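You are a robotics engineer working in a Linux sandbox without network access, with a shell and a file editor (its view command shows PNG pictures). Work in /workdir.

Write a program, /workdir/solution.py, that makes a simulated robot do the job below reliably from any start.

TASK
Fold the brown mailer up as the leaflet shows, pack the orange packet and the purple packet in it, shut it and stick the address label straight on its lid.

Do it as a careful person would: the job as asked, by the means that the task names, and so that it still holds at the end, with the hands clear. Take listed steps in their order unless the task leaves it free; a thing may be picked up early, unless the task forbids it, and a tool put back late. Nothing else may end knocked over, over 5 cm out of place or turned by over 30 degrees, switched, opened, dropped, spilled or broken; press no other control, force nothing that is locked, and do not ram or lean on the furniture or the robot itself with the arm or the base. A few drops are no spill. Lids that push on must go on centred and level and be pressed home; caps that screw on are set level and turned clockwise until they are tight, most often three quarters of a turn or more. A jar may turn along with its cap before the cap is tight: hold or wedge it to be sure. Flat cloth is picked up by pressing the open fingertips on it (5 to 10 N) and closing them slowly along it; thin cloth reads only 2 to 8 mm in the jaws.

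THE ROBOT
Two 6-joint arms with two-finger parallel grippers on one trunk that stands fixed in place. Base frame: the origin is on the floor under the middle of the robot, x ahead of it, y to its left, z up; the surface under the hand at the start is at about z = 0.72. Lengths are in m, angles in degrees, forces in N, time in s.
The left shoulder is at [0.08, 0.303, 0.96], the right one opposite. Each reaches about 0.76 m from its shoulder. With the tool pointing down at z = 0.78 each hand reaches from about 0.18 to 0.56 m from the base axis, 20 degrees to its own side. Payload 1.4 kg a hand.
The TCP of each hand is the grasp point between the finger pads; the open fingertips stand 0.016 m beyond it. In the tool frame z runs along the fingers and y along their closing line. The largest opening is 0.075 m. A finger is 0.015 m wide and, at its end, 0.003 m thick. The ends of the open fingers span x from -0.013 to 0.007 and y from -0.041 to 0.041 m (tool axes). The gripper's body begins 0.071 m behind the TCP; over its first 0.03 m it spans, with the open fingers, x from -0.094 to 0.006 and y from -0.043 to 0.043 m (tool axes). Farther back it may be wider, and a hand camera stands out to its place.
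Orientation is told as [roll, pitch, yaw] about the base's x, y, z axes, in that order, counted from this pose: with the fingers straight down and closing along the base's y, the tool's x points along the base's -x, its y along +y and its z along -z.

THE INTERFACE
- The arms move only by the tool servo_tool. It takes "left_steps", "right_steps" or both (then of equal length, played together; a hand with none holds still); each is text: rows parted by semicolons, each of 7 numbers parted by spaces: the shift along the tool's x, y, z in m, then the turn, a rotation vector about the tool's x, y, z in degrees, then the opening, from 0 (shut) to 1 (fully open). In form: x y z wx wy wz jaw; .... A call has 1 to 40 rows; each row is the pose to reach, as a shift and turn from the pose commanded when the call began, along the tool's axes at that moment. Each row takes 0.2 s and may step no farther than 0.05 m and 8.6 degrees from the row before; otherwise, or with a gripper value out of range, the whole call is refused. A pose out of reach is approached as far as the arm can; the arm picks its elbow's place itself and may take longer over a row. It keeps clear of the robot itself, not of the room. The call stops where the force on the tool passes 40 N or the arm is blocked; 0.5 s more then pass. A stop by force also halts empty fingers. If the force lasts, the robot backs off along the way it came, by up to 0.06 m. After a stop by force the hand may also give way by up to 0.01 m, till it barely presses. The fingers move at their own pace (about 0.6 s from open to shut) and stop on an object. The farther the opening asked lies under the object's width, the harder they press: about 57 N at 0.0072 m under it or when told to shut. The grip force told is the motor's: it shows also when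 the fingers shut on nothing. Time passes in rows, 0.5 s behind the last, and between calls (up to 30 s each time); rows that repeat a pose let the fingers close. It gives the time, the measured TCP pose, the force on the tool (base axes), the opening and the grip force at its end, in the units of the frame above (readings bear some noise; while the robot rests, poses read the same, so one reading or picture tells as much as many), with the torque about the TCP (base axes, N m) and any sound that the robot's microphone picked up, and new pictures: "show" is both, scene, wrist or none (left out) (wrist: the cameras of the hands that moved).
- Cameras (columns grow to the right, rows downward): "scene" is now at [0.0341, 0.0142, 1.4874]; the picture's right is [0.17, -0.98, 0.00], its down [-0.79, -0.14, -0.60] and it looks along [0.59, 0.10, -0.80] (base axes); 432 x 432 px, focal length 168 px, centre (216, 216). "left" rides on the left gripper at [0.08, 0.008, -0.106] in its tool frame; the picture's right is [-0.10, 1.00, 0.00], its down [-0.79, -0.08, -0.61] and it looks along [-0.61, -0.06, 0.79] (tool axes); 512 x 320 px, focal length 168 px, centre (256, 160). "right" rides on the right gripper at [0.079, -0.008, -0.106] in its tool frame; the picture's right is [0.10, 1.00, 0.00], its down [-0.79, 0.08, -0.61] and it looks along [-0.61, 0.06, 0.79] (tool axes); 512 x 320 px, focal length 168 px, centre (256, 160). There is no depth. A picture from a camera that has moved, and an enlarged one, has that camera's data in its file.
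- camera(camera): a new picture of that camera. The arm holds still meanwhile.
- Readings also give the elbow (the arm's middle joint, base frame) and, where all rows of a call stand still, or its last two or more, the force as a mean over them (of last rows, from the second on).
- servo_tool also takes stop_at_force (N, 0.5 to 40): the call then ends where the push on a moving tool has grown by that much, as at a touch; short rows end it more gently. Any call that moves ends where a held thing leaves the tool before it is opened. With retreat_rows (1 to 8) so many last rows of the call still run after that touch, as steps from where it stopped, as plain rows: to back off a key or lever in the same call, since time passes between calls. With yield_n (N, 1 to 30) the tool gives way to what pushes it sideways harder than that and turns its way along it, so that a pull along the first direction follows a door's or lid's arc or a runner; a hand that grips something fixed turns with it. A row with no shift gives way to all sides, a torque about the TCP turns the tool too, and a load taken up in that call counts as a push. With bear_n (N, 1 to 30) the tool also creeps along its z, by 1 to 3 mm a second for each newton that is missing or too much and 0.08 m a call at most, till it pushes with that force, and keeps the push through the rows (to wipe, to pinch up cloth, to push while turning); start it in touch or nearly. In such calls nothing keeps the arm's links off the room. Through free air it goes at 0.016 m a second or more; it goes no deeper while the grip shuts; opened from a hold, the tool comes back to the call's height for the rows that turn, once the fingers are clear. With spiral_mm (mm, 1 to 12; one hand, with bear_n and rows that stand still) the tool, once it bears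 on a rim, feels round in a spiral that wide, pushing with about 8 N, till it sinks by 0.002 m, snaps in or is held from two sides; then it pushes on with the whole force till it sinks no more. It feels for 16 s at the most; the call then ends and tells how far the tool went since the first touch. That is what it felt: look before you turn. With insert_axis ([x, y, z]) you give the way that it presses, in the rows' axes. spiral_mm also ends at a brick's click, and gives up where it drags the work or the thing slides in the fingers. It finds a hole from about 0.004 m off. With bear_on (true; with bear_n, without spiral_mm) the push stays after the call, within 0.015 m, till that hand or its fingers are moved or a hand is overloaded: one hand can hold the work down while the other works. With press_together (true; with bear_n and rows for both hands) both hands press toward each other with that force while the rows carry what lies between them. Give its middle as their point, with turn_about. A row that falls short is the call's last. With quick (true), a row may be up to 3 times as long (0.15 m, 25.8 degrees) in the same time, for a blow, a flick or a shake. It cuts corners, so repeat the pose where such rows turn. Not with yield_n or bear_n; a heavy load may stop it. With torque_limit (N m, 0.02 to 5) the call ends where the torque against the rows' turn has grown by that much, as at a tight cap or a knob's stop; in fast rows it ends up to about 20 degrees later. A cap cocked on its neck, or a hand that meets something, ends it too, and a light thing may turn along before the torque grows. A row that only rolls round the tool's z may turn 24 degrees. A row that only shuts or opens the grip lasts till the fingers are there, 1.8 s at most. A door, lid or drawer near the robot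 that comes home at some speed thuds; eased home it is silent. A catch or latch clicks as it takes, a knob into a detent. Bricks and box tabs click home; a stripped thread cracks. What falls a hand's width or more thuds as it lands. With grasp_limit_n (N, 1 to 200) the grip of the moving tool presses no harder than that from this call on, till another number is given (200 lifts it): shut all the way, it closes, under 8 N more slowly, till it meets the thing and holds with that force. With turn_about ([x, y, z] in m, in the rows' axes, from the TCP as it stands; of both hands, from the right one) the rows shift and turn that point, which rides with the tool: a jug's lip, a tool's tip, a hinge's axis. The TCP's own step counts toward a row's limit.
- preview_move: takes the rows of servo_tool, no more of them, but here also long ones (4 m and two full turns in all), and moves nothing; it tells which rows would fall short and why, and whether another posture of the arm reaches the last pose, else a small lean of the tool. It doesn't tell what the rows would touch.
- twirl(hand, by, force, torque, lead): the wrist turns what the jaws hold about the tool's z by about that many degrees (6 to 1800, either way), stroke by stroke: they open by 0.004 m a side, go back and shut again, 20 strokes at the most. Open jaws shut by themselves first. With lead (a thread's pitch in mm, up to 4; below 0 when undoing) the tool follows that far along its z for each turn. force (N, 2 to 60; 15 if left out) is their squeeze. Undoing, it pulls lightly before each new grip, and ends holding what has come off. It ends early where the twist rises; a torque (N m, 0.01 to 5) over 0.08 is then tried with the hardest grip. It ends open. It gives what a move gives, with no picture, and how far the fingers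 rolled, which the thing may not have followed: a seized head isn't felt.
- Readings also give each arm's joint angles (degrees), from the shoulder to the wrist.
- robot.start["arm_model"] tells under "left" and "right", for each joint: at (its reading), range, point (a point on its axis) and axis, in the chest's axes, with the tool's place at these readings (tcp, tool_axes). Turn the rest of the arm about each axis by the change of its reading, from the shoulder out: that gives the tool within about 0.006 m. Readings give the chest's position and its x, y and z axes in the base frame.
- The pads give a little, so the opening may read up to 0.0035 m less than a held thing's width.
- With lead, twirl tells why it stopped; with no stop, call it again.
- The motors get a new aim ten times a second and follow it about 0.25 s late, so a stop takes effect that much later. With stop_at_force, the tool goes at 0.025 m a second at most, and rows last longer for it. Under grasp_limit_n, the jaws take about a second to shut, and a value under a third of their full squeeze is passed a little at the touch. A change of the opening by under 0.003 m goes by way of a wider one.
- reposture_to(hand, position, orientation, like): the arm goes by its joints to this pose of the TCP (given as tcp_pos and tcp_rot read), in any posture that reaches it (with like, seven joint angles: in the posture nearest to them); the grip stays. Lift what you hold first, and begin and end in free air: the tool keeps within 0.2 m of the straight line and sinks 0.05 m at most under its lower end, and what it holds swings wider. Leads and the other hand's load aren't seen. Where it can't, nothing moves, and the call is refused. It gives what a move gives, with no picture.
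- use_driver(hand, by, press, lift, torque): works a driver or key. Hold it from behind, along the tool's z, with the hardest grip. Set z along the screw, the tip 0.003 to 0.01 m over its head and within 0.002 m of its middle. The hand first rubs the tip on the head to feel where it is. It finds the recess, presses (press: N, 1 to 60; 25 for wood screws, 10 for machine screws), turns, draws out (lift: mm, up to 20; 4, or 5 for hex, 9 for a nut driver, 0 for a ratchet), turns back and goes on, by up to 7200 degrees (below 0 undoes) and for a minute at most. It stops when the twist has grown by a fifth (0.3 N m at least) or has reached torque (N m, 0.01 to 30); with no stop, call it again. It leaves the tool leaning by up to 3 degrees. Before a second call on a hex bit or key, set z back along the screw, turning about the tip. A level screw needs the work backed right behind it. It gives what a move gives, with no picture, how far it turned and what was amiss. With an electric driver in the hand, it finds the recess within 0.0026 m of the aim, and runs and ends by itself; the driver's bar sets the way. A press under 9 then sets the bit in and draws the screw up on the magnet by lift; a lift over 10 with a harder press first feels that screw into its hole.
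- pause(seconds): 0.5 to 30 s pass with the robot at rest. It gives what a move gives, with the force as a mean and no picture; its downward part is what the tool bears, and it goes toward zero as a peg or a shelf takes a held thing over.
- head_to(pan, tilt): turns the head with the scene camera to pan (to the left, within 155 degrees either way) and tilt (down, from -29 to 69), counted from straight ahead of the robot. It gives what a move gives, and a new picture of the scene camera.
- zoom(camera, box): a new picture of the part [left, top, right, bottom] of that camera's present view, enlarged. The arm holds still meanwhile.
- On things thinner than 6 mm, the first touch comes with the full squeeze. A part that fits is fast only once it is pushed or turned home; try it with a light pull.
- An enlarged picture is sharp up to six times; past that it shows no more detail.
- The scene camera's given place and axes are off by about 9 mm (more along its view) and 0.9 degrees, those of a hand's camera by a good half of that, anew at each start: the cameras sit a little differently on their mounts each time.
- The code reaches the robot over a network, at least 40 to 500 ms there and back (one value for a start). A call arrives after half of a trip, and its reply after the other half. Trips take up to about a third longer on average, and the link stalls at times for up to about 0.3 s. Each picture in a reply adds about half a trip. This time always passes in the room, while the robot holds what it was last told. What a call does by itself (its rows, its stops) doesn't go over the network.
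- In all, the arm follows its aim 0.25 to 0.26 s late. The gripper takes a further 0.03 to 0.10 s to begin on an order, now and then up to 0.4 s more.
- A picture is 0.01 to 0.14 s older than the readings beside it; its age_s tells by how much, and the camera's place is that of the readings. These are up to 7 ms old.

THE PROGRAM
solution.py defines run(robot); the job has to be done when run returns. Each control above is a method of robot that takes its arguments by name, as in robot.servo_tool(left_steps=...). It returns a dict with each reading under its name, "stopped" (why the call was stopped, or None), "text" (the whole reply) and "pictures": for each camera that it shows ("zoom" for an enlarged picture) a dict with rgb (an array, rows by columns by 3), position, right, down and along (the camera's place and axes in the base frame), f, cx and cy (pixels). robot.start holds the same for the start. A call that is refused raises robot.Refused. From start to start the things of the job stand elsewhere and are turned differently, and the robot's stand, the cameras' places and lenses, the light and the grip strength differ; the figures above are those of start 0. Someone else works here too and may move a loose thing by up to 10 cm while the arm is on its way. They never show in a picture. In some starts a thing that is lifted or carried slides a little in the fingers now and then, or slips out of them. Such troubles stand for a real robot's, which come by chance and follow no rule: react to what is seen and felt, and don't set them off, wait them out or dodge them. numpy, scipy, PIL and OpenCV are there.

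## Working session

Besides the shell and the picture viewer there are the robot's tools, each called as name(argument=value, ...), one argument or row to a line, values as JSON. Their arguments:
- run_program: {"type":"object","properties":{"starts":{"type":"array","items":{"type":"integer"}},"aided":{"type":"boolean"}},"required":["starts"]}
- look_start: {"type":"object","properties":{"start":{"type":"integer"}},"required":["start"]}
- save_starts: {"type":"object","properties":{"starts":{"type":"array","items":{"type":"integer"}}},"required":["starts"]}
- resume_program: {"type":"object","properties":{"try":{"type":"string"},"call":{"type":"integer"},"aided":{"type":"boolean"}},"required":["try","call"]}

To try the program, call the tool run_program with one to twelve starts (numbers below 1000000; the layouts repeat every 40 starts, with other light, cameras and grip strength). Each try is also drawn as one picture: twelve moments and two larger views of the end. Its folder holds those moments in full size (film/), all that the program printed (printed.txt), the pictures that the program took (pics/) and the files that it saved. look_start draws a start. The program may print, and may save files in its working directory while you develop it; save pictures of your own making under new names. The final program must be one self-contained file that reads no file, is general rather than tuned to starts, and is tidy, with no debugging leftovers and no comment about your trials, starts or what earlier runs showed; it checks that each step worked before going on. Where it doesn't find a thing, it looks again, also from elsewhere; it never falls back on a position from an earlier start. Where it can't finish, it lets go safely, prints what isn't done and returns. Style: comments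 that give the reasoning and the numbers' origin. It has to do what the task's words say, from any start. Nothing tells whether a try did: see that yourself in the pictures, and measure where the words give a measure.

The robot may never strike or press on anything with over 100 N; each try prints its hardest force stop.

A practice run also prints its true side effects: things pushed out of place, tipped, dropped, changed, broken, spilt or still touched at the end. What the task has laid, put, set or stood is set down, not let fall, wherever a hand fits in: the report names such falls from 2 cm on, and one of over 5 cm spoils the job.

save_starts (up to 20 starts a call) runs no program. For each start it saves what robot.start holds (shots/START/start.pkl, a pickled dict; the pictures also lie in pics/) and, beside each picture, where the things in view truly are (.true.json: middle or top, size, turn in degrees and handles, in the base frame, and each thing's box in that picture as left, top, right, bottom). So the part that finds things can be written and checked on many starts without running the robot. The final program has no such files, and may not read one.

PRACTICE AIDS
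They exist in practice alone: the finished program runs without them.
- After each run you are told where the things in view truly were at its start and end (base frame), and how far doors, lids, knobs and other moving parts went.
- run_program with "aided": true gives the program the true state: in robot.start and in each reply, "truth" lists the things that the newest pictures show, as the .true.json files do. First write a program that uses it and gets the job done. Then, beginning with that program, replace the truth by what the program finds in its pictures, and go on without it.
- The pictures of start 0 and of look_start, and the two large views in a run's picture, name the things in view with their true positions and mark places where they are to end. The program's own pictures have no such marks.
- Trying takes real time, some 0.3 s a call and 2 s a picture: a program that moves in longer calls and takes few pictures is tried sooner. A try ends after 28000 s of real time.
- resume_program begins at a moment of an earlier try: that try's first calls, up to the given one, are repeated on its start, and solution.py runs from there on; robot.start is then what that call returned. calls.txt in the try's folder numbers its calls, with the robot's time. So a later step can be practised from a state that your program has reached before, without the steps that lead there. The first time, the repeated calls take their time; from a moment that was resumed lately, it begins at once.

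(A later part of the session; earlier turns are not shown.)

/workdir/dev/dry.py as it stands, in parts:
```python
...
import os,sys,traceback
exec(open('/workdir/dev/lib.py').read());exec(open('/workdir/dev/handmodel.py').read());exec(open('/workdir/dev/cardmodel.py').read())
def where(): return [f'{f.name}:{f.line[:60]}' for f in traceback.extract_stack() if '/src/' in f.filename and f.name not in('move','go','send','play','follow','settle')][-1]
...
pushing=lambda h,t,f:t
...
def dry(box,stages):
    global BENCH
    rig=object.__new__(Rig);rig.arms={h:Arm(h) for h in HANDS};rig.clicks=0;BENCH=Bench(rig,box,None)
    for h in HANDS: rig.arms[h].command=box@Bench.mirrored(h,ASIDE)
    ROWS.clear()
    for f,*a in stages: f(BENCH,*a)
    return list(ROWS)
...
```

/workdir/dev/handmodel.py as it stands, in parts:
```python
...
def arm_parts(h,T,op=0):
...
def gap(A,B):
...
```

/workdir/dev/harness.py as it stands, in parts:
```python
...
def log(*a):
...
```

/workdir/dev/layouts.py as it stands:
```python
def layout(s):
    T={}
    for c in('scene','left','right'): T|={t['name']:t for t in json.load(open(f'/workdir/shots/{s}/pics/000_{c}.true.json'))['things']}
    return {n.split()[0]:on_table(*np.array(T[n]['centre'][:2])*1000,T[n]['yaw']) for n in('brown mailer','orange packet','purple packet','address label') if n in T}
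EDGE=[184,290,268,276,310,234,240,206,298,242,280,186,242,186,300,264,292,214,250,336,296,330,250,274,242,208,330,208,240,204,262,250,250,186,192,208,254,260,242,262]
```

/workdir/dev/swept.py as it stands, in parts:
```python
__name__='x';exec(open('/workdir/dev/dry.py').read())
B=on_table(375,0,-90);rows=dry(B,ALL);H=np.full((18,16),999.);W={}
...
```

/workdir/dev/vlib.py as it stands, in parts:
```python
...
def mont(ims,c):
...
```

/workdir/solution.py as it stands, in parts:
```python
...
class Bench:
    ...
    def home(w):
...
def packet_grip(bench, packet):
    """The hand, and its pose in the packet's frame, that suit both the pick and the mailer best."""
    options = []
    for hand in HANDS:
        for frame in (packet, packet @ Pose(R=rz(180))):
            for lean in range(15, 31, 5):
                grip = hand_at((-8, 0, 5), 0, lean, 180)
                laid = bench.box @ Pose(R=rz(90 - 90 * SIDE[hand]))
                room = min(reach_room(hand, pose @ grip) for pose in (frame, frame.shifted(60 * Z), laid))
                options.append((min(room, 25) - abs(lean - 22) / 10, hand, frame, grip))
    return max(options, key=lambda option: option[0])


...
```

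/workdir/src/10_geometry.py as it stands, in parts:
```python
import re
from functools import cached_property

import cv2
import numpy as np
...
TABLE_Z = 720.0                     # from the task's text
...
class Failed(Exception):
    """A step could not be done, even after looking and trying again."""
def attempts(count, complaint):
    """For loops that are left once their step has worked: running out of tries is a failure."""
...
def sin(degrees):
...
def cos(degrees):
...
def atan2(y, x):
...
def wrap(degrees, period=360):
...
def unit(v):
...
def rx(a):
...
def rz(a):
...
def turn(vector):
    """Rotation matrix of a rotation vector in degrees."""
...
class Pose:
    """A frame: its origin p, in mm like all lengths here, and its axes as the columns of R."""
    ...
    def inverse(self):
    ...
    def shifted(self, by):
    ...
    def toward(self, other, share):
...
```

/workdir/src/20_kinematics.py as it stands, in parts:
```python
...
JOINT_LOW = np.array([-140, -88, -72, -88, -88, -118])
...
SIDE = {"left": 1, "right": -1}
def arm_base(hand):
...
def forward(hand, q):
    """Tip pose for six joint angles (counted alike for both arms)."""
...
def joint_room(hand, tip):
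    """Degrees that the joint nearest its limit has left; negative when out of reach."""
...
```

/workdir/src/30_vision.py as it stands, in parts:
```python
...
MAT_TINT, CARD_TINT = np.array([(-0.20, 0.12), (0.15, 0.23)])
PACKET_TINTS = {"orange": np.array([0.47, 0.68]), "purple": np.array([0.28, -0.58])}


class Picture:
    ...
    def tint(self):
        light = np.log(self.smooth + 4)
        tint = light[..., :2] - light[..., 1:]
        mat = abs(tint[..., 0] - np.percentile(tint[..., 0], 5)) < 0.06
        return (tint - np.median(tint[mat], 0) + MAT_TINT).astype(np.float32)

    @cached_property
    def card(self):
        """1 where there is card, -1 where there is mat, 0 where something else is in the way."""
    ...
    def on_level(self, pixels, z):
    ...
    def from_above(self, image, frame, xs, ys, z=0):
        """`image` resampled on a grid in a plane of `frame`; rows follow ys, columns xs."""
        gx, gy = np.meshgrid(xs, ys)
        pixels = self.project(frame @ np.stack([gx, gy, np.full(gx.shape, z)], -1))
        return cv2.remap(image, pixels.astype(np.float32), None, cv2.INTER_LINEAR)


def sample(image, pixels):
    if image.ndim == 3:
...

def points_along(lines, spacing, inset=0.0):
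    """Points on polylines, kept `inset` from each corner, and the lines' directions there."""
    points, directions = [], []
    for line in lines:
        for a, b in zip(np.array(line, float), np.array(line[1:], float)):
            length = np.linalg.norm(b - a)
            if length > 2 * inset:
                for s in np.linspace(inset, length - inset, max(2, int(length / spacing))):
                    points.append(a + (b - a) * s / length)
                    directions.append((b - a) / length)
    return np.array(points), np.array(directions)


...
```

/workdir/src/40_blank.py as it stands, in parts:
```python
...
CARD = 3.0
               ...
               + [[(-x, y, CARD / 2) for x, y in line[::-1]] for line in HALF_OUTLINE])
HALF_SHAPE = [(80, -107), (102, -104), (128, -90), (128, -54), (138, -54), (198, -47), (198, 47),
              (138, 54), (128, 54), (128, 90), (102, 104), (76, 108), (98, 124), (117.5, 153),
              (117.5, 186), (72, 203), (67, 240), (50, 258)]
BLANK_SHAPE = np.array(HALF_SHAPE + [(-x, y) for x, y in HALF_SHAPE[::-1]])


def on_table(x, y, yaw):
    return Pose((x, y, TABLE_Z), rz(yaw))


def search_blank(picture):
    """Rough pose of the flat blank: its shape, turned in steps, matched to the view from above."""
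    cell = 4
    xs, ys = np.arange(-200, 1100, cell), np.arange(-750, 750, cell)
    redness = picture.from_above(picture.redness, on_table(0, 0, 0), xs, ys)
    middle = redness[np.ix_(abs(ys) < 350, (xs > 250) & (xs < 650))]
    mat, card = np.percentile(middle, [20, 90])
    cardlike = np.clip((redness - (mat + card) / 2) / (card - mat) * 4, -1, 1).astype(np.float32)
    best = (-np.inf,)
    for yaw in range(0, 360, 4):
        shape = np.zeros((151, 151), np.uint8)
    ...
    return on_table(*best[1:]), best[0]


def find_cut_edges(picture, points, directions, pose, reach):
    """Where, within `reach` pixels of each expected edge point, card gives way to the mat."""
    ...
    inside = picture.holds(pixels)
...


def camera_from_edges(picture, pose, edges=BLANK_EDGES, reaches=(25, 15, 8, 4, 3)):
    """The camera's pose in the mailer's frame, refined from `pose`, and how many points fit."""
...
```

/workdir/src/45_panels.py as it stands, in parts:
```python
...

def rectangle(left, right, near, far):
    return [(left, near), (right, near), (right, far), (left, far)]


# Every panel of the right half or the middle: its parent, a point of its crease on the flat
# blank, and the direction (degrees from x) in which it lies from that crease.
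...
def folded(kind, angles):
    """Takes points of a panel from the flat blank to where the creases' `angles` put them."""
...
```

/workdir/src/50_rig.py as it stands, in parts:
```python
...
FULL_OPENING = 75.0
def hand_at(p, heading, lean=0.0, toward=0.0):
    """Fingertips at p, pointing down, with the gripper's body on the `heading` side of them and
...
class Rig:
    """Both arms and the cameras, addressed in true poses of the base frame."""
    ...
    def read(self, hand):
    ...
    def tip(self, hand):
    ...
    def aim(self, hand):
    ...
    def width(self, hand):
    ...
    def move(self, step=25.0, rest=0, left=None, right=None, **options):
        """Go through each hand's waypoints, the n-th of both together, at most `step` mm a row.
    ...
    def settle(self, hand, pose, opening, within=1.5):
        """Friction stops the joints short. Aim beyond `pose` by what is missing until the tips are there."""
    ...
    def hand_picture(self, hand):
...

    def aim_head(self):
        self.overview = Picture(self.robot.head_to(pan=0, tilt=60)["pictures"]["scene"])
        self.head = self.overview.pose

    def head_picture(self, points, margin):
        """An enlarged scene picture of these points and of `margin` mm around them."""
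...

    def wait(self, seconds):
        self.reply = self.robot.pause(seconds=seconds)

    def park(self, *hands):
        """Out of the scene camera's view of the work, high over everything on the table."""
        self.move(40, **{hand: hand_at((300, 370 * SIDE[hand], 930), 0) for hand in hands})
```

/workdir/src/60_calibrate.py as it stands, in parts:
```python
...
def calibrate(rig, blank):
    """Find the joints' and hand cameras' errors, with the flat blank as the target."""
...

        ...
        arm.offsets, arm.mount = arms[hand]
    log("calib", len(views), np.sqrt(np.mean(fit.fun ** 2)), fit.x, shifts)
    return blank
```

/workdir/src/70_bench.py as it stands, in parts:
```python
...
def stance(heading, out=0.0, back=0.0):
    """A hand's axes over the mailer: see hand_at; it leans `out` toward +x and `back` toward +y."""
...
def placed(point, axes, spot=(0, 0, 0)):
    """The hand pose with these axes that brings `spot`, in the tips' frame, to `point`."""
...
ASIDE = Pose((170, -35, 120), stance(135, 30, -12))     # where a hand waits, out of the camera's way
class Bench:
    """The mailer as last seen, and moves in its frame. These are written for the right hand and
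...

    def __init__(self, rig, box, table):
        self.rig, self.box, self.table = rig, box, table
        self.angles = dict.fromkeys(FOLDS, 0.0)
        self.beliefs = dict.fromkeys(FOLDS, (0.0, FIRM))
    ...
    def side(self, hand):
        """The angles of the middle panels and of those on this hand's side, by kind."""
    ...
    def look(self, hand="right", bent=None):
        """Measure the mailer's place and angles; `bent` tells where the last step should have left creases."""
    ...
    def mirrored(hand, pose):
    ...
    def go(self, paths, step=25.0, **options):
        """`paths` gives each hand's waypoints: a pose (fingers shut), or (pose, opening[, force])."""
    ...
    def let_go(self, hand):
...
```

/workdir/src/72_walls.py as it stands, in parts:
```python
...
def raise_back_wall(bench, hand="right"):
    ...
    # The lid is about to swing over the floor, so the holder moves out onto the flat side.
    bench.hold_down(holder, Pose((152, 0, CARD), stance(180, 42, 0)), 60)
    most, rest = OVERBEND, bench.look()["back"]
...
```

View /tmp/m.png

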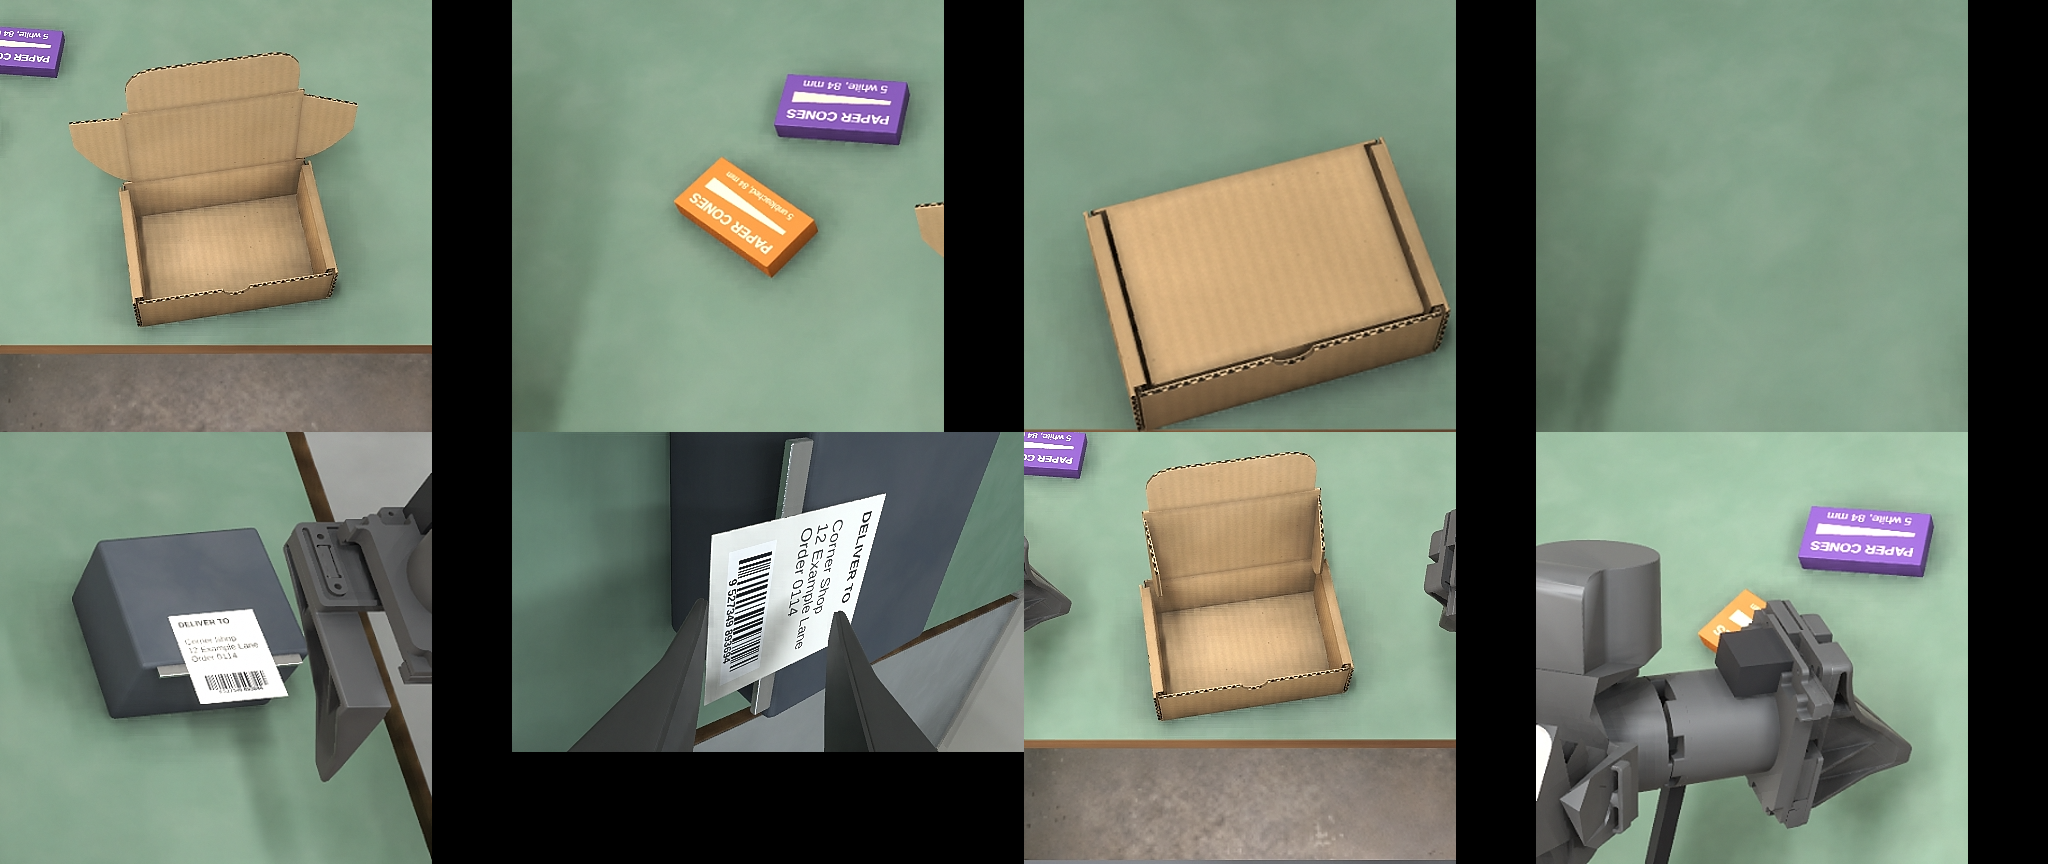

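```bash
cd /workdir; python3 - <<'E'
s=open('src/30_vision.py').read()
s=s.replace('PACKET_TINTS = {"orange": np.array([0.47, 0.68]), "purple": np.array([0.28, -0.58])}\n','')
s=s.replace('''        mat = abs(tint[..., 0] - np.percentile(tint[..., 0], 5)) < 0.06
        return (tint - np.median(tint[mat], 0) + MAT_TINT).astype(np.float32)
''','''        # The mat is the greenest thing in view; its tint is the peak near the greenest pixels.
        few = tint[self.smooth[..., 1] > 40][::7]
        greenness = few @ (-1, 0.5)
        mat = np.median(few[greenness > np.percentile(greenness, 88)], 0)
        for _ in range(3):
            mat = np.median(few[np.argsort(np.linalg.norm(few - mat, axis=1))[:len(few) // 8]], 0)
        return (tint - mat + MAT_TINT).astype(np.float32)
''')
s=s.replace("None, cv2.INTER_LINEAR)\n\n\ndef sample","None, cv2.INTER_LINEAR, borderMode=cv2.BORDER_REPLICATE)\n\n\ndef sample")
s=s.replace('''def points_along''','''def match_outline(picture, likeness, outline, heights, middle, reach, cell, yaws):
    """The pose, within `reach` of `middle`, in which `likeness` is most above that around the
    outline, and by how much. A solid thing fills its outline at each of its `heights`."""
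    half = int((np.linalg.norm(outline, axis=1).max() + 14) / cell)
    xs, ys = (at + cell * np.arange(-half - int(by / cell), half + int(by / cell) + 1) for at, by in zip(middle, reach))
    view = np.min([picture.from_above(likeness.astype(np.float32), on_table(0, 0, 0), xs, ys, z) for z in heights], 0)
    band = np.ones((int(12 / cell) | 1,) * 2)
    view = cv2.morphologyEx(view, cv2.MORPH_CLOSE, band)        # wipes out print
    best = (-np.inf,)
    for yaw in yaws:
        shape = np.zeros((2 * half + 1,) * 2, np.float32)
        cv2.fillPoly(shape, [np.rint(16 * (outline @ rz(yaw)[:2, :2].T / cell + half)).astype(np.int32)], 1, shift=4)
        ring = cv2.dilate(shape, band, iterations=2) - shape
        contrast = cv2.matchTemplate(view, shape / shape.sum() - ring / ring.sum(), cv2.TM_CCORR)
        _, score, _, (column, row) = cv2.minMaxLoc(contrast)
        best = max(best, (score, xs[column + half], ys[row + half], yaw))
    return on_table(*best[1:]), best[0]


def points_along''')
open('src/30_vision.py','w').write(s)
s=open('src/40_blank.py').read()
a=s.index('def on_table');b=s.index('def find_cut_edges')
s=s[:a]+'''def search_blank(picture):
    """Rough pose of the flat blank, and how well (up to 1) its shape matches there."""
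    return match_outline(picture, picture.card > 0, BLANK_SHAPE, (0,), WORK_MIDDLE, WORK_REACH, 4, range(0, 360, 4))


'''+s[b:]
open('src/40_blank.py','w').write(s)
s=open('src/10_geometry.py').read()
s=s.replace('''HANDS =''','''WORK_MIDDLE, WORK_REACH = np.array([(470, 0), (310, 590)])      # the part of the table that is searched
HANDS =''')
s+='''def on_table(x, y, yaw):
    return Pose((x, y, TABLE_Z), rz(yaw))


def rectangle(left, right, near, far):
    return np.array([(left, near), (right, near), (right, far), (left, far)], float)


def both_halves(half):
    return np.array(half + [(-x, y) for x, y in half[::-1]], float)


'''
open('src/10_geometry.py','w').write(s)
s=open('src/45_panels.py').read()
a=s.index('def rectangle');b=s.index('# Every panel')
open('src/45_panels.py','w').write(s[:a]+s[b:])
s=open('src/40_blank.py').read()
s=s.replace("HALF_SHAPE = [(80","BLANK_SHAPE = both_halves([\n    (80").replace("""
              (138, 54), (128, 54), (128, 90), (102, 104), (76, 108), (98, 124), (117.5, 153),
              (117.5, 186), (72, 203), (67, 240), (50, 258)]
BLANK_SHAPE = np.array(HALF_SHAPE + [(-x, y) for x, y in HALF_SHAPE[::-1]])""",""" (138, 54), (128, 54),
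    (128, 90), (102, 104), (76, 108), (98, 124), (117.5, 153), (117.5, 186), (72, 203), (67, 240), (50, 258)])""")
open('src/40_blank.py','w').write(s)
s=open('src/50_rig.py').read()
s=s.replace("(300, 370 * SIDE[hand], 930), 0)","(240, 420 * SIDE[hand], 950), 10 * SIDE[hand])")
s=s.replace('''    def wait(''','''    def table_picture(self):
        corners = WORK_MIDDLE + rectangle(-1, 1, -1, 1) * WORK_REACH
        return self.head_picture(np.insert(corners, 2, TABLE_Z, 1), 0)

    def wait(''')
open('src/50_rig.py','w').write(s)
s=open('src/60_calibrate.py').read()
s=s.replace('''    log("calib", len(views), np.sqrt(np.mean(fit.fun ** 2)), fit.x, shifts)\n''','')
s=s.rstrip()+'''


def see_blank(rig):
    """The scene camera's pose in the frame of the flat blank."""
    for attempt in attempts(4, "the flat mailer is not to be seen"):
        rig.aim_head(pan=(0, 0, 20, -20)[attempt])
        blank, _ = search_blank(rig.table_picture())
        picture = rig.head_picture(blank @ np.insert(BLANK_SHAPE, 2, 0, 1), 40)
        seen, fitting = camera_from_edges(picture, blank.inverse() @ picture.pose)
        if fitting > 200:
            return blank, seen


def find_bearings(rig):
    """Bring arms and cameras into one frame; returns the blank's pose in it."""
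    rig.park(*HANDS)
    blank, seen = see_blank(rig)
    for _ in attempts(3, "the mailer does not lie still"):
        calibrated, earlier = calibrate(rig, blank), blank
        blank, seen = see_blank(rig)
        if np.linalg.norm(blank.p - earlier.p) < 9 and abs(wrap(blank.yaw - earlier.yaw)) < 5:
            rig.head = calibrated @ seen
            return calibrated


'''
open('src/60_calibrate.py','w').write(s)
s=open('src/50_rig.py').read()
s=s.replace("def aim_head(self):","def aim_head(self, pan):").replace("pan=0, tilt=60","pan=pan, tilt=60")
open('src/50_rig.py','w').write(s)
s=open('src/72_walls.py').read()
s=s.replace("Pose((152, 0, CARD), stance(180, 42, 0))","Pose((157, 0, CARD), stance(180, 39, 0))")
open('src/72_walls.py','w').write(s)
E
cat > src/65_things.py <<'E'
# ------------------------------------------------------ what is on the table

PACKET = np.array([92.0, 48, 16])
PACKET_SHAPE, LABEL_SHAPE = rectangle(-46, 46, -24, 24), rectangle(-30, 30, -35, 35)
PACKET_TINTS = {"orange": np.array([0.55, 1.2]), "purple": np.array([0.6, -0.95])}
FEEDER_HEIGHT = 75.0


def coloured(picture, colour):
    tint = PACKET_TINTS[colour]
    return np.clip(5 * (picture.tint @ tint / (tint @ tint) - 0.42), 0, 1)


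def white(picture):
    """Near 1 for the brightest colourless things in view."""
    blue = picture.smooth[..., 2]
    plain = (np.linalg.norm(picture.tint, axis=-1) < 0.14) | (blue > 235)
    return plain * np.clip(3 * blue / np.percentile(blue, 99.5) - 1.4, 0, 1)


def find(rig, what, likeness, outline, heights, near=None):
    """The pose of a flat oblong thing: from near where it was last seen, or else from a look over
    the whole table, then with the hands out of the way, and last through the hands' cameras."""
    for view in ("near", "scene", "clear", *HANDS):
        if view == "clear":
            rig.park(*HANDS)
        if view != "near":
            picture = rig.hand_picture(view) if view in HANDS else rig.table_picture()
            near, _ = match_outline(picture, likeness(picture), outline, heights, WORK_MIDDLE, WORK_REACH, 4, range(0, 180, 12))
        if near is not None:
            if view not in HANDS:
                picture = rig.head_picture(near @ (0, 0, heights[-1]), 140)
            pose, contrast = match_outline(picture, likeness(picture), outline, heights, near.p, (15, 15), 0.7,
                                           near.yaw + np.arange(-15, 16))
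            if contrast > 0.8:
                return pose
    raise Failed(f"the {what} is not to be seen")


def find_packet(rig, colour, near=None):
    return find(rig, colour + " packet", lambda picture: coloured(picture, colour), PACKET_SHAPE, (0, PACKET[2]), near)


def find_label(rig, near=None):
    """The label on its feeder, which gives it out toward the robot."""
    label = find(rig, "label", white, LABEL_SHAPE, (FEEDER_HEIGHT,), near)
    return on_table(*label.p[:2], wrap(label.yaw + 90, 180) - 90)


class Table:
    """A map of the table in cells of 5 mm; rows follow y and columns x."""

    CELL = 5
    x, y = np.meshgrid(np.arange(60, 900, CELL), np.arange(-620, 620, CELL))

    def __init__(self, picture, loose):
        """`loose` holds the outlines of the job's own things; all else that is not mat has to stay as it is."""
        mat = picture.from_above(picture.card, on_table(0, 0, 0), self.x[0], self.y[:, 0]) < -0.3
        mat = cv2.morphologyEx(mat.astype(np.uint8), cv2.MORPH_OPEN, np.ones((3, 3)))
        rows = mat.any(1) & (abs(self.y[:, 0]) < 380)
        self.edge = np.percentile(self.x[0, mat[rows].argmax(1)], 25) - self.CELL / 2
        taken = (mat == 0) & (self.x > self.edge + 10) & (self.area(loose, 20) == 0)
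        taken = cv2.morphologyEx(taken.astype(np.float32), cv2.MORPH_OPEN, np.ones((3, 3)))
        self.taken = np.maximum(taken, self.x < 140)        # the robot's stand

    def area(self, outlines, margin=0, origin=None, shape=None):
        origin = (self.x[0, 0], self.y[0, 0]) if origin is None else origin
        cells = np.zeros(shape or self.x.shape, np.float32)
        for outline in outlines:
            cv2.fillPoly(cells, [np.rint((outline - origin) / self.CELL).astype(np.int32)], 1)
        return cv2.dilate(cells, cv2.getStructuringElement(cv2.MORPH_ELLIPSE, (2 * margin // self.CELL + 1,) * 2))

    def overlap(self, cells, outlines, margin=0):
        """For each place of the outlines' origin, how many square mm of `cells` they cover."""
        kernel = self.area(outlines, margin, np.full(2, -70 * self.CELL), (141, 141))
        return cv2.filter2D(cells.astype(np.float32), -1, kernel, borderType=cv2.BORDER_REPLICATE) * self.CELL ** 2

    def distance(self, point):
        return np.hypot(self.x - point[0], self.y - point[1])

    def cheapest(self, cost):
        return np.array([self.x.flat[cost.argmin()], self.y.flat[cost.argmin()], TABLE_Z])

    def card_on_mat(self, picture):
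        """picture.card without the table's wooden rim and whatever else looks like card beside the mat."""
        pixels = np.moveaxis(np.indices(picture.card.shape)[::-1], 0, -1)
        cells = (picture.on_level(pixels, TABLE_Z)[..., :2] - (self.x[0, 0], self.y[0, 0])) / self.CELL
        beside = np.maximum(cv2.dilate(self.taken, np.ones((3, 3))), self.x < self.edge + 7)
        return np.where(sample(beside, cells) > 0.5, np.minimum(picture.card, 0), picture.card)


def outline_at(pose, outline):
    return outline @ pose.R[:2, :2].T + pose.p[:2]


E
cat > src/71_placing.py <<'E'
# ------------------------------------------------- laying the mailer ready
# All folds are within reach of both arms only when the front wall faces the robot, and the
# floor's middle is 360 to 400 mm ahead of it.

BLANK_MIDDLE = np.array([0, 45.0, 0])
# Around the mailer, the hands and their cameras come lower than a packet and than the feeder here:
LOW_ROOM = both_halves([(160, -150), (160, -65), (222, -65), (222, 150), (150, 230), (80, 268)])
HIGH_ROOM = both_halves([(265, -150), (295, -110), (295, 45), (268, 135), (238, 220), (150, 268)])


def work_place(table, packets):
    """Where the blank is best folded."""
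    # The finger that lifts the front wall must come down either well on the table or well off it.
    ahead = max(382, table.edge + 125) if table.edge < 275 else np.clip(382, table.edge + 62, table.edge + 88)
    turned = Pose(R=rz(-93))
    on_packets = table.overlap(table.area([outline_at(packet, PACKET_SHAPE) for packet in packets]), [outline_at(turned, LOW_ROOM)])
    cost = (0.1 * table.overlap(table.taken, [outline_at(turned, HIGH_ROOM)]) + 6 * (on_packets > 50) + 0.001 * on_packets
            + ((table.x - ahead) / 3) ** 2 + ((table.y - 30) / 22) ** 2)
    return Pose(table.cheapest(cost), turned.R)


def sweep(yaw, by):
    """The outlines of the blank as it turns about its middle."""
    return [outline_at(Pose(R=rz(yaw + part)), BLANK_SHAPE - BLANK_MIDDLE[:2]) for part in np.linspace(0, by, 25)]


def turning_place(table, blank, home, packets):
    """Where the blank's middle has room for the turn that is left, and that turn."""
    short, options = wrap(home.yaw - blank.yaw), []
    for by in (short, short - 360 * np.sign(short))[:1 + (abs(short) > 140)]:
        outlines = sweep(blank.yaw, by)
        cost = (0.3 * table.overlap(table.taken, outlines, 15) + 0.006 * table.overlap(table.x < table.edge, outlines)
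                + 0.05 * table.overlap(table.area([outline_at(packet, PACKET_SHAPE) for packet in packets]), outlines, 10)
                + 0.5 * table.distance(blank @ BLANK_MIDDLE) + 0.4 * table.distance(home @ BLANK_MIDDLE) + abs(by))
        options.append((cost.min(), by, table.cheapest(cost)))
    return min(options)[:0:-1]


def pressing_at(hand, point):
    """A hand that presses on a point of the table; far out it leans toward its shoulder."""
    way = point - arm_base(hand)
    ahead, far = atan2(way[1], way[0]), np.interp(np.hypot(*way[:2]), (370, 600), (0, 1))
    return hand_at(point, ahead + SIDE[hand] * 70 * far, 36 * far, ahead + 180)


def drag(rig, paths):
    """Press with shut fingertips, and take what lies under them along each hand's path. The tips
    grip it with a friction of 1, the table with 0.4, and the joints need 2.5 N to move at all."""
    rig.move(30, **{hand: [(path[0].shifted(z * Z), 0) for z in (90, 10)] for hand, path in paths.items()})
    rig.move(5, **{hand: [path[0], pushing(hand, path[0].shifted(-4 * Z), -4 * Z)] for hand, path in paths.items()})
    ways = {hand: unit(np.gradient([pose.p for pose in path], axis=0) + 1e-9) for hand, path in paths.items()}
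    rig.move(10, rest=1, **{hand: [pushing(hand, pose.shifted(-4 * Z), 4.5 * way - 4 * Z) for pose, way in zip(path, ways[hand])]
                            for hand, path in paths.items()})
    rig.move(15, **{hand: [rig.tip(hand).shifted(z * Z) for z in (2, 90)] for hand in paths})


def stroke_on_blank(table, blank, middle, by):
    """Both hands' paths that bring the flat blank as far toward `middle` and the turn `by` as one hold allows."""
    start = blank @ Pose(BLANK_MIDDLE)
    poses = [start.toward(Pose(middle, rz(blank.yaw + by)), share) @ Pose(-BLANK_MIDDLE) for share in np.linspace(0, 1, 9)]
    spots = [(0, 225), (0, 170), (0, -80), *both_halves([(165, 0), (115, 0), (100, -78), (100, 78), (92, 165)])]
    tracks = [np.array([pose @ (*spot, CARD) for pose in poses]) for spot in spots]
    options = []
    for left, right in permutations(tracks, 2):
        reach = np.array([np.linalg.norm((track - arm_base(hand))[:, :2], axis=1) for hand, track in zip(HANDS, (left, right))])
        room = np.min([left[:, 1] - right[:, 1] - 170, np.linalg.norm(left - right, axis=1) - 225, 570 - reach.max(0),
                       reach.min(0) - 220, np.minimum(left[:, 0], right[:, 0]) - max(table.edge + 20, 270)], 0)
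        count = np.argmin(np.r_[room > 0, False])
        options.append((count, room[:count + 1].min(), left, right))
    count, _, *best = max(options, key=lambda option: option[:2])
    return {hand: [pressing_at(hand, point) for point in track[:max(count, 3)]] for hand, track in zip(HANDS, best)}


def slide_packet(rig, packet, goal):
    """Draw a packet to `goal` under the fingertips, which reach farther than the jaws."""
    hand = min(HANDS, key=lambda hand: np.linalg.norm(packet.p - arm_base(hand)))
    spot = packet @ (*np.clip(packet.R.T @ (goal - packet.p), -1, 1)[:2] * (10, 4), PACKET[2] + 2)
    path = []
    for share in np.linspace(0, 1, 4):
        point = spot + share * (goal - packet.p)
        way = point - arm_base(hand)
        ahead, lean = atan2(way[1], way[0]), np.interp(np.hypot(*way[:2]), (400, 650), (0, 45))
        path.append(hand_at(point, ahead + SIDE[hand] * 80, lean, ahead + 180))
    drag(rig, {hand: path})
    rig.park(hand)


def clear_packets(rig, table, packets, needed):
    """Slide the packets out of the outlines `needed`, to the nearest free places within reach."""
    for _ in range(5):
        cells = {colour: table.area([outline_at(packet, PACKET_SHAPE)]) for colour, packet in packets.items()}
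        in_way = [colour for colour in packets if (cells[colour] * table.area(needed)).sum() > 8]
        if not in_way:
            return
        colour = max(in_way, key=lambda colour: abs(packets[colour].p[1]))
        packet, other = packets[colour], sum(cells.values()) - cells[colour]
        shape = [outline_at(Pose(R=packet.R), PACKET_SHAPE)]
        reach = np.minimum(*(table.distance(arm_base(hand)) for hand in HANDS))
        cost = (0.3 * table.overlap(table.taken + other + (table.x < table.edge), shape, 20)
                + 0.3 * table.overlap(table.area(needed), shape, 12) + table.distance(packet.p)
                + 2 * np.maximum(reach - 580, 0) + 2 * np.maximum(260 - reach, 0))
        slide_packet(rig, packet, table.cheapest(cost))
        packets |= {colour: find_packet(rig, colour) for colour in packets}


def is_at(box, home, within):
    return abs(box.p[0] - home.p[0]) < within and abs(box.p[1] - home.p[1]) < 1.5 * within and abs(wrap(box.yaw - home.yaw)) < within / 2


def lay_ready(bench):
    """Turn and slide the flat blank to where it is folded."""
    rig, table, packets = bench.rig, bench.table, bench.packets
    bench.home = home = work_place(table, packets.values())
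    for attempt in attempts(16, "the mailer does not slide into place"):
        middle, by = turning_place(table, bench.box, home, packets.values())
        clear_packets(rig, table, packets, [outline_at(home, LOW_ROOM), outline_at(bench.box, BLANK_SHAPE)])
        if is_at(bench.box, home, 6 + attempt / 2):
            return
        if abs(by) < 20:
            middle = home @ BLANK_MIDDLE
        elif np.linalg.norm(middle - bench.box @ BLANK_MIDDLE) > 35:
            by = 0
        paths = stroke_on_blank(table, bench.box, middle, np.clip(by, -70, 70))
        drag(rig, paths)
        rig.park(*HANDS)
        bench.box, _ = search_blank(rig.table_picture())
        bench.look()
        packets |= {colour: find_packet(rig, colour, packet) for colour, packet in packets.items()}


def square_up(bench, within=10):
    """Slide the partly folded mailer back to its place, by its flat sides or by the tops of its side walls."""
    for _ in range(3):
        if is_at(bench.box, bench.home, within):
            return
        paths = {}
        for hand in HANDS:
            bench.let_go(hand)
            spot = (Pose((79, -15, 57), stance(180, 22, -16)) if bench.side(hand)["outer"] > 80
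                    else Pose((114, -5, CARD), stance(180, 22, -8)))
            paths[hand] = [bench.box.toward(bench.home, share) @ bench.mirrored(hand, spot) for share in (0, 0.5, 1)]
        drag(bench.rig, paths)
        bench.box = bench.home
        bench.go({hand: [ASIDE] for hand in HANDS})
        bench.look()


E
cat > src/80_packets.py <<'E'
# ----------------------------------------------------------------- packets

GENTLE_GRIP_N = 6                   # the full squeeze crushes a packet


def reach_room(hand, tip):
    """Like joint_room, but an elbow that is nearly straight has only millimetres left."""
    return min(joint_room(hand, tip), inverse(hand, tip)[2] - JOINT_LOW[2] - 22)


def packet_grip(bench, packet):
    """The hand, and its pose in the packet's frame, that suit both the pick and the mailer best."""
    options = []
    for hand, frame, lean in product(HANDS, (packet, packet @ Pose(R=rz(180))), range(15, 31, 5)):
        grip = hand_at((-8, 0, 5), 0, lean, 180)
        laid = bench.box @ Pose(R=rz(90 - 90 * SIDE[hand]))
        room = min(reach_room(hand, pose @ grip) for pose in (frame, frame.shifted(60 * Z), laid))
        options.append((min(room, 25) - abs(lean - 22) / 10, hand, frame, grip))
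    return max(options, key=lambda option: option[0])


def carry_in(bench, hand, frame, grip, layer):
    """Take the packet at `frame` and lay it in the tray. The hand comes in from the front, under the wings."""
    def holding(x, y, z):
        return bench.box @ Pose((-x * SIDE[hand], y, z), rx(9) @ rz(90 - 90 * SIDE[hand])) @ grip

    rig, pick, level = bench.rig, frame @ grip, CARD + layer * PACKET[2] + 3
    beside, ahead, high, low = holding(165, -60, 75), holding(-4, -60, 75), holding(-4, -14, 70), holding(-4, 0, level)
    rig.move(15, **{hand: pick})
    rig.move(rest=5, grasp_limit_n=GENTLE_GRIP_N, **{hand: (pick, 0)})
    if abs(rig.width(hand) - PACKET[1]) > 6:
        rig.move(15, **{hand: [(pick, FULL_OPENING), pick.shifted(70 * Z)]})
    else:
        rig.move(20, **{hand: [pick.shifted(32 * Z), holding(200, -60, 32), holding(175, -60, 32), beside]})
        if rig.width(hand) > PACKET[1] - 6:
            rig.move(20, **{hand: [ahead, high]})
            rig.move(10, rest=2, **{hand: [holding(-4, -4, level + 12), low]})
            rig.move(12, **{hand: [(low, 56)] * 3 + [holding(-4, -3, level + 20), (high, 10), ahead, beside]})
    rig.move(grasp_limit_n=200, **{hand: rig.aim(hand).shifted(30 * Z)})
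    rig.park(hand)


def is_packed(bench, colour):
    """Whether at least a third of a packet's face of this colour shows inside the tray."""
    picture = bench.rig.head_picture(bench.box.p, 150)
    view = picture.from_above(coloured(picture, colour), bench.box, np.arange(-70, 70), np.arange(-45, 45), 25)
    return (view > 0.9).sum() > PACKET[0] * PACKET[1] / 3


def pack(bench, colour, layer):
    rig = bench.rig
    rig.park(*HANDS)
    for _ in attempts(7, f"the {colour} packet does not go in"):
        packet = find_packet(rig, colour)
        room, hand, frame, grip = packet_grip(bench, packet)
        if room < 4:
            slide_packet(rig, packet, packet.p + 80 * unit(bench.box @ (-250, 0, 0) - packet.p))
            continue
        rig.move(35, **{hand: ((frame @ grip).shifted(70 * Z), FULL_OPENING)})
        # From above it, the hand's own camera tells whether the packet is still there.
        picture = rig.hand_picture(hand)
        frame, contrast = match_outline(picture, coloured(picture, colour), PACKET_SHAPE, (0, PACKET[2]), frame.p, (15, 15), 1,
                                        frame.yaw + np.arange(-9, 10, 1.5))
        if contrast < 0.7:
            rig.park(hand)
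            continue
        carry_in(bench, hand, frame, grip, layer)
        bench.look()
        if is_packed(bench, colour):
            return


E
cat > src/88_label.py <<'E'
# --------------------------------------------------------------- the label
# Its frame stands on the table under its middle; it is fed out toward -y.

LID_HEIGHT = 55.5
LABEL_PLACE = Pose((18, 1, 0))      # on the lid, a little right of its middle, as in the leaflet


class LabelGrip:
    """Fingers one above the other, pointing along +y and `pitch` degrees down. `flip` chooses
    the camera's side, and `swing` turns the hand aside in the plane of the pads."""

    def __init__(self, hand, flip, pitch, swing):
        self.hand, self.flip, self.pitch, self.swing = hand, flip, pitch, swing

    def at(self, y, z, opening=0.0, depth=0.0, pitch=None):
        """The pose that has the lower pad at (0, y, z), `depth` from its tip."""
        axes = rx(-(pitch or self.pitch)) @ rz(self.swing) @ np.array([[self.flip, 0, 0], [0, 0, 1], [0, -self.flip, 0]])
        return placed((0, y, z), axes, (0, self.flip * opening / 2, -depth))

    def merit(self, label, place):
        poses = [label @ self.at(y, FEEDER_HEIGHT + z) for y, z in ((-50, -10), (-15, 5), (0, 85))]
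        poses += [place @ self.at(-20, LID_HEIGHT + z, pitch=pitch) for z, pitch in ((90, None), (5, None), (5, 90))]
        nearest = min((pose @ rectangle(-94, 100, -100, -100) @ np.array([X, Z]) if False else
                       pose @ np.array([(-94, 0, -122), (100, 0, -148), (-44, 0, -205)]))[:, 0].min() for pose in poses)
        room = min(*(reach_room(self.hand, pose) for pose in poses), (nearest - 130) / 2)
        return min(room, 14) - abs(self.pitch - 50) / 5 - abs(self.swing) / 8


def take_label(rig, grip, label):
    """The label's free end stands 21 mm out from the feeder. The lower finger bends it up, so that
    the hand can grip it from above, and the hand peels the rest off the backing."""
    def under_edge(angle, opening, back=0.0):
        return label @ grip.at(-14 - 21 * cos(angle) - back, FEEDER_HEIGHT + 21 * sin(angle), opening, 14), opening

    hand, (start, _) = grip.hand, under_edge(0, 36, 22)
    rig.move(25, **{hand: [(start.shifted(70 * Z), 36), start]})
    rig.settle(hand, *under_edge(0, 36, 4))
    rig.move(6, **{hand: [under_edge(angle, 36) for angle in (0, 25, grip.pitch)]})
    rig.move(6, rest=3, **{hand: under_edge(grip.pitch, 0)})
    rig.move(5, **{hand: [under_edge(grip.pitch, 0, -y)[0].shifted(z * Z) for y, z in ((5, 15), (12, 30), (15, 50), (15, 80))]})


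def lay_label(rig, grip, place):
    """The label hangs straight on from the pads. Its far edge slides 15 mm along the lid before it
    sticks; from there the hand lays it down toward itself and lets go by rolling forward."""
    def holding(y, z, opening=0.0, pitch=None):
        return place @ grip.at(y, LID_HEIGHT + z, opening, pitch=pitch), opening

    hand, ahead = grip.hand, 60 * (cos(48) - cos(grip.pitch))
    rig.move(20, **{hand: holding(-16, 90)})
    for y, z in ((-16 + ahead, 56), (-16 + ahead, 42), (-21, 27), (-26, 14), (-30, 6)):
        rig.settle(hand, *holding(y, z))
    rig.move(8, **{hand: [holding(-32, 5, opening, pitch) for pitch, opening in ((60, 10), (75, 20), (88, 20))]
                   + [holding(-38, 8, 24, 88), holding(-38, 50, 24, 80)]})


def press_label(bench, hand, label):
    """Dab it down all over; wiping would drag the mailer along."""
    spots = [bench.mirrored(hand, label @ Pose((0, y, LID_HEIGHT))).p for y in (0, 10, 20, 29, -10, -20, -29)]
    for opening in (8, 42):
        poses = [Pose(spot, stance(90, 0, -20)) for spot in spots]
        bench.go({hand: [(poses[0].shifted(30 * Z), opening)]})
        bench.go({hand: [(pose.shifted(z * Z), opening, -force * Z) for pose in poses
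                         for z, force in ((7, 0), (0, 5), (0, 5), (7, 0))]}, 8)
    bench.go({hand: [poses[0].shifted(60 * Z)]})


def stick_label(bench):
    rig = bench.rig
    rig.park(*HANDS)
    for _ in attempts(3, "the label does not come off its feeder"):
        bench.look()
        label, place = find_label(rig), bench.box @ LABEL_PLACE
        grips = [LabelGrip(*choice) for choice in product(HANDS, (-1, 1), (44, 50, 56), (-30, -15, 0, 15, 30))]
        grip = max(grips, key=lambda grip: grip.merit(label, place))
        take_label(rig, grip, label)
        lay_label(rig, grip, place)
        rig.park(grip.hand)
        bench.look()
        picture = rig.head_picture(place @ (0, 0, LID_HEIGHT), 130)
        stuck, contrast = match_outline(picture, white(picture), LABEL_SHAPE, (LID_HEIGHT + 2,), place.p, (40, 40), 0.7,
                                        place.yaw + np.arange(-15, 16))
        if contrast > 0.6:
            break
    press_label(bench, grip.hand, bench.box.inverse() @ stuck)
    rig.park(grip.hand)


E
python3 - <<'E'
s=open('/workdir/src/88_label.py').read()
a=s.index('        nearest = min(');b=s.index('        room = min(')
s=s[:a]+'''        # Nearer than 130 mm, the gripper's body, its camera or the wrist would meet the robot's stand.
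        nearest = min((pose @ [(-94, 0, -122), (100, 0, -148), (-44, 0, -205)])[:, 0].min() for pose in poses)
'''+s[b:]
open('/workdir/src/88_label.py','w').write(s)
s=open('/workdir/src/10_geometry.py').read()
s=s.replace("cached_property\n","cached_property\nfrom itertools import permutations, product\n",1)
open('/workdir/src/10_geometry.py','w').write(s)
s=open('/workdir/src/70_bench.py').read()
s=s.replace('''    def __init__(self, rig, box, table):
        self.rig, self.box, self.table = rig, box, table
''','''    def __init__(self, rig):
        self.rig = rig
        self.box = self.home = self.table = self.packets = None
''')
open('/workdir/src/70_bench.py','w').write(s)
s=open('/workdir/dev/dry.py').read()
s=s.replace("BENCH=Bench(rig,box,None)","BENCH=Bench(rig);BENCH.box=BENCH.home=box")
open('/workdir/dev/dry.py','w').write(s)
E
cat > src/90_job.py <<'E'
# ----------------------------------------------------------------- the job

def survey(bench):
    rig = bench.rig
    bench.box = find_bearings(rig)
    bench.packets = {colour: find_packet(rig, colour) for colour in PACKET_TINTS}
    loose = [outline_at(packet, PACKET_SHAPE) for packet in bench.packets.values()]
    bench.table = Table(rig.table_picture(), loose + [outline_at(bench.box, BLANK_SHAPE)])


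def recentre(bench):
    """The tray needs less room than the blank did, so it can go where the lid is easiest to reach."""
    bench.home = on_table(max(382, bench.table.edge + 62), np.clip(bench.box.p[1], 5, 55), -92)
    square_up(bench, 12)


STEPS = [("find the things", survey),
         ("lay the mailer ready", lay_ready),
         ("raise the front wall", raise_front_wall),
         ("lift the back wall", break_back_crease),
         ("raise the back wall", raise_back_wall),
         ("square the mailer up", square_up),
         ("turn the right ears in", turn_ears, "right"),
         ("turn the left ears in", turn_ears, "left"),
         ("raise the left wall", raise_side, "left"),
         ("roll the left wall over", roll_side, "left"),
         ("raise the right wall", raise_side, "right"),
         ("roll the right wall over", roll_side, "right"),
         ("square the tray up", recentre),
         ("fold the right wing", fold_wing, "right"),
         ("fold the left wing", fold_wing, "left"),
         ("pack the orange packet", pack, "orange", 0),
         ("pack the purple packet", pack, "purple", 1),
         ("shut the lid", shut_mailer),
         ("stick the label on", stick_label)]


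def run(robot):
    bench = Bench(Rig(robot))
    for done, (_, step, *arguments) in enumerate(STEPS):
        try:
            step(bench, *arguments)
        except (Failed, robot.Refused) as trouble:
            print(f"Stopped because {trouble}. Not done: " + ", ".join(name for name, *_ in STEPS[done:]))
            return
E
cat > /tmp/c.py <<'E'
exec(open('/workdir/dev/vlib.py').read());exec(open('/workdir/dev/layouts.py').read());exec(open('/workdir/dev/handmodel.py').read())
ims=[]
for s in range(40):
    L=layout(s);T=object.__new__(Table);T.edge=EDGE[s]
    T.taken=np.maximum(T.area([outline_at(L['address'],rectangle(-62,62,-13,109)),rectangle(T.edge+450,900,-250,250),rectangle(T.edge+60,T.edge+300,max(L['orange'].p[1],L['purple'].p[1],430)+75,700)]),T.x<140)
    P={c:L[c] for c in PACKET_TINTS};B=L['brown'];H=work_place(T,P.values());o=[]
    im=np.stack([T.taken*255,T.area([outline_at(B,BLANK_SHAPE)])*70+(T.x<T.edge)*50,T.area([outline_at(p,PACKET_SHAPE) for p in P.values()])*255],-1)
    def slide_packet(r,p,g): c=[k for k in P if P[k] is p][0];P[c]=Pose(g,p.R);o.append(f'{c[0]}{(g-p.p)[:2].round()}')
    find_packet=lambda r,c:P[c]
    clear_packets(None,T,P,[outline_at(H,LOW_ROOM),outline_at(B,BLANK_SHAPE)]);sw=[];rm=99;gp=99
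    for i in range(10):
        if is_at(B,H,6): break
        m,by=turning_place(T,B,H,P.values())
        if abs(by)<20: m=H@BLANK_MIDDLE
        elif np.linalg.norm(m-B@BLANK_MIDDLE)>35: by=0
        by=np.clip(by,-70,70);pa=stroke_on_blank(T,B,m,by);sh=(len(pa['left'])-1)/8
        rm=min(rm,*[joint_room(h,p) for h in pa for p in pa[h]+[pa[h][0].shifted(90*Z),pa[h][-1].shifted(90*Z)]]);gp=min(gp,*[gap(arm_parts('left',a),arm_parts('right',b))[0] for a,b in zip(*pa.values())])
        Bs=[(B@Pose(BLANK_MIDDLE)).toward(Pose(m,rz(B.yaw+by)),x)@Pose(-BLANK_MIDDLE) for x in np.linspace(0,sh,9)];sw+=[outline_at(b,BLANK_SHAPE) for b in Bs];B=Bs[-1];o.append(f'{by*sh:.0f}')
    A=T.area(sw);PA=T.area([outline_at(p,PACKET_SHAPE) for p in P.values()]);im[...,1]+=A*70+T.area([outline_at(B,BLANK_SHAPE)])*60;im[...,0]+=PA*150
    g=max([LabelGrip(*c) for c in product(HANDS,(-1,1),(44,50,56),(-30,-15,0,15,30))],key=lambda g:g.merit(L['address'],on_table(375,np.clip(H.p[1],5,55),-88)@LABEL_PLACE))
    print(s,H.p[:2].astype(int),*o,'hit',int((A*T.taken).sum()),int((A*PA).sum()),f'room {rm:.0f} gap {gp:.0f} L',g.hand[0],g.flip,g.pitch,g.swing,round(g.merit(L['address'],on_table(375,30,-88)@LABEL_PLACE)))
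    im=np.clip(im,0,255).astype('u1').transpose(1,0,2)[::-1,::-1].copy();cv2.putText(im,str(s),(2,14),0,.5,(255,255,0),2);ims.append(im)
mont(ims,7)
E
python3 /tmp/c.py
```

```text
0 [360 100] p[13. 16.] 0 45 0 hit 8 0 room 35 gap 70 L r 1 56 0 4
1 [380   5] o[ 0. 26.] p[29. 30.] -2 hit 0 0 room 35 gap 70 L r 1 50 0 14
2 [395   5] 0 -70 -70 -8 hit 0 0 room 35 gap 70 L r -1 50 30 -9
3 [365  30] p[ 77. 122.] 0 -70 -35 0 hit 0 0 room 35 gap 70 L r 1 50 0 14
4 [380  65] 0 70 44 0 hit 0 0 room 36 gap 56 L r 1 50 0 -3
5 [380  70] -5 hit 10 0 room 35 gap 70 L r -1 50 30 -9
6 [380  90] o[ 2. 57.] p[45. 61.] 0 70 20 0 hit 0 0 room 35 gap 70 L r 1 50 0 14
7 [375   5] o[-10.  27.] p[-3. 96.] 9 hit 0 0 room 36 gap 70 L r 1 56 0 13
8 [380  30] 25 0 hit 0 0 room 36 gap 70 L r 1 50 0 14
9 [380  80] 0 -70 -70 -19 hit 0 0 room 36 gap 70 L r 1 50 0 14
10 [370  65] 0 70 70 30 0 hit 0 0 room 35 gap 70 L r 1 50 0 -3
11 [360  95] 12 hit 23 0 room 35 gap 70 L r 1 56 0 12
12 [380  75] o[ 5. 45.] p[ 3. 55.] -70 -56 0 hit 0 0 room 35 gap 70 L r 1 50 0 -8
13 [360  15] p[45. 57.] -23 0 hit 0 0 room 35 gap 70 L r 1 50 -15 4
14 [380  40] -16 hit 0 0 room 36 gap 70 L r 1 50 0 7
15 [390  70] p[ 1. 15.] o[-2. 43.] -22 hit 0 0 room 36 gap 70 L r 1 50 0 14
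16 [380  30] 16 hit 0 0 room 35 gap 70 L r 1 50 -15 4
17 [380  80] p[-46.  68.] o[151. 159.] 15 hit 0 0 room 36 gap 70 L r -1 50 30 -9
18 [380  60] p[11. 26.] o[ 8. 79.] 0 -34 0 hit 0 0 room 35 gap 70 L r -1 50 30 -9
19 [400 125] o[18. 41.] 70 70 4 hit 0 0 room 36 gap 70 L r 1 50 0 14
20 [380   5] o[-1. 48.] p[18. 41.] 4 hit 0 0 room 36 gap 70 L r 1 50 0 14
21 [390  80] p[-26.  64.] -8 hit 0 0 room 38 gap 70 L r 1 50 0 14
22 [380  15] p[-39.  82.] -70 -4 hit 0 0 room 36 gap 70 L r 1 44 -15 3
23 [400  75] 0 70 70 21 0 hit 0 0 room 35 gap 70 L r 1 56 0 13
24 [380  30] p[ 19. 112.] -70 -33 0 hit 0 0 room 35 gap 70 L r -1 50 30 -9
25 [380  90] p[40. 63.] o[42. 39.] 0 -70 -9 hit 0 0 room 36 gap 70 L r -1 50 30 -9
26 [390 125] p[-1. 54.] 0 -70 -52 -28 0 hit 0 0 room 35 gap 70 L r 1 50 0 14
27 [380  30] 0 66 hit 0 0 room 36 gap 70 L r 1 56 0 3
28 [380  65] p[31. 83.] -9 hit 0 0 room 35 gap 70 L r 1 50 0 14
29 [375  75] o[24. 57.] p[103. 150.] -4 hit 2 0 room 35 gap 70 L r 1 56 0 6
30 [385  75] o[ 0. 41.] p[ 28. 111.] 0 25 0 hit 0 0 room 35 gap 70 L r 1 50 0 14
31 [380  25] o[ -6. 146.] -70 -3 hit 0 0 room 36 gap 70 L r -1 50 15 -9
32 [380  15] o[ 0. 91.] 0 -52 0 hit 0 0 room 37 gap 70 L r 1 56 0 6
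33 [360  30] o[ 37. 166.] p[ -2. 149.] 0 -70 -57 0 hit 0 0 room 35 gap 70 L r 1 56 0 5
34 [360 115] o[ 2. 43.] p[25. 28.] 0 -70 -70 -19 hit 0 0 room 35 gap 70 L r 1 50 0 14
35 [380  20] p[40. 82.] 4 hit 0 0 room 38 gap 70 L r 1 50 -15 3
36 [380 140] p[ 4. 63.] 4 hit 0 0 room 38 gap 70 L r 1 50 0 14
37 [385  30] o[ 85. 100.] 7 hit 0 0 room 37 gap 70 L r 1 50 0 14
38 [380 130] 23 0 hit 0 0 room 36 gap 70 L r 1 50 0 -3
39 [385  30] 70 47 0 hit 0 0 room 36 gap 70 L r 1 50 0 14
```

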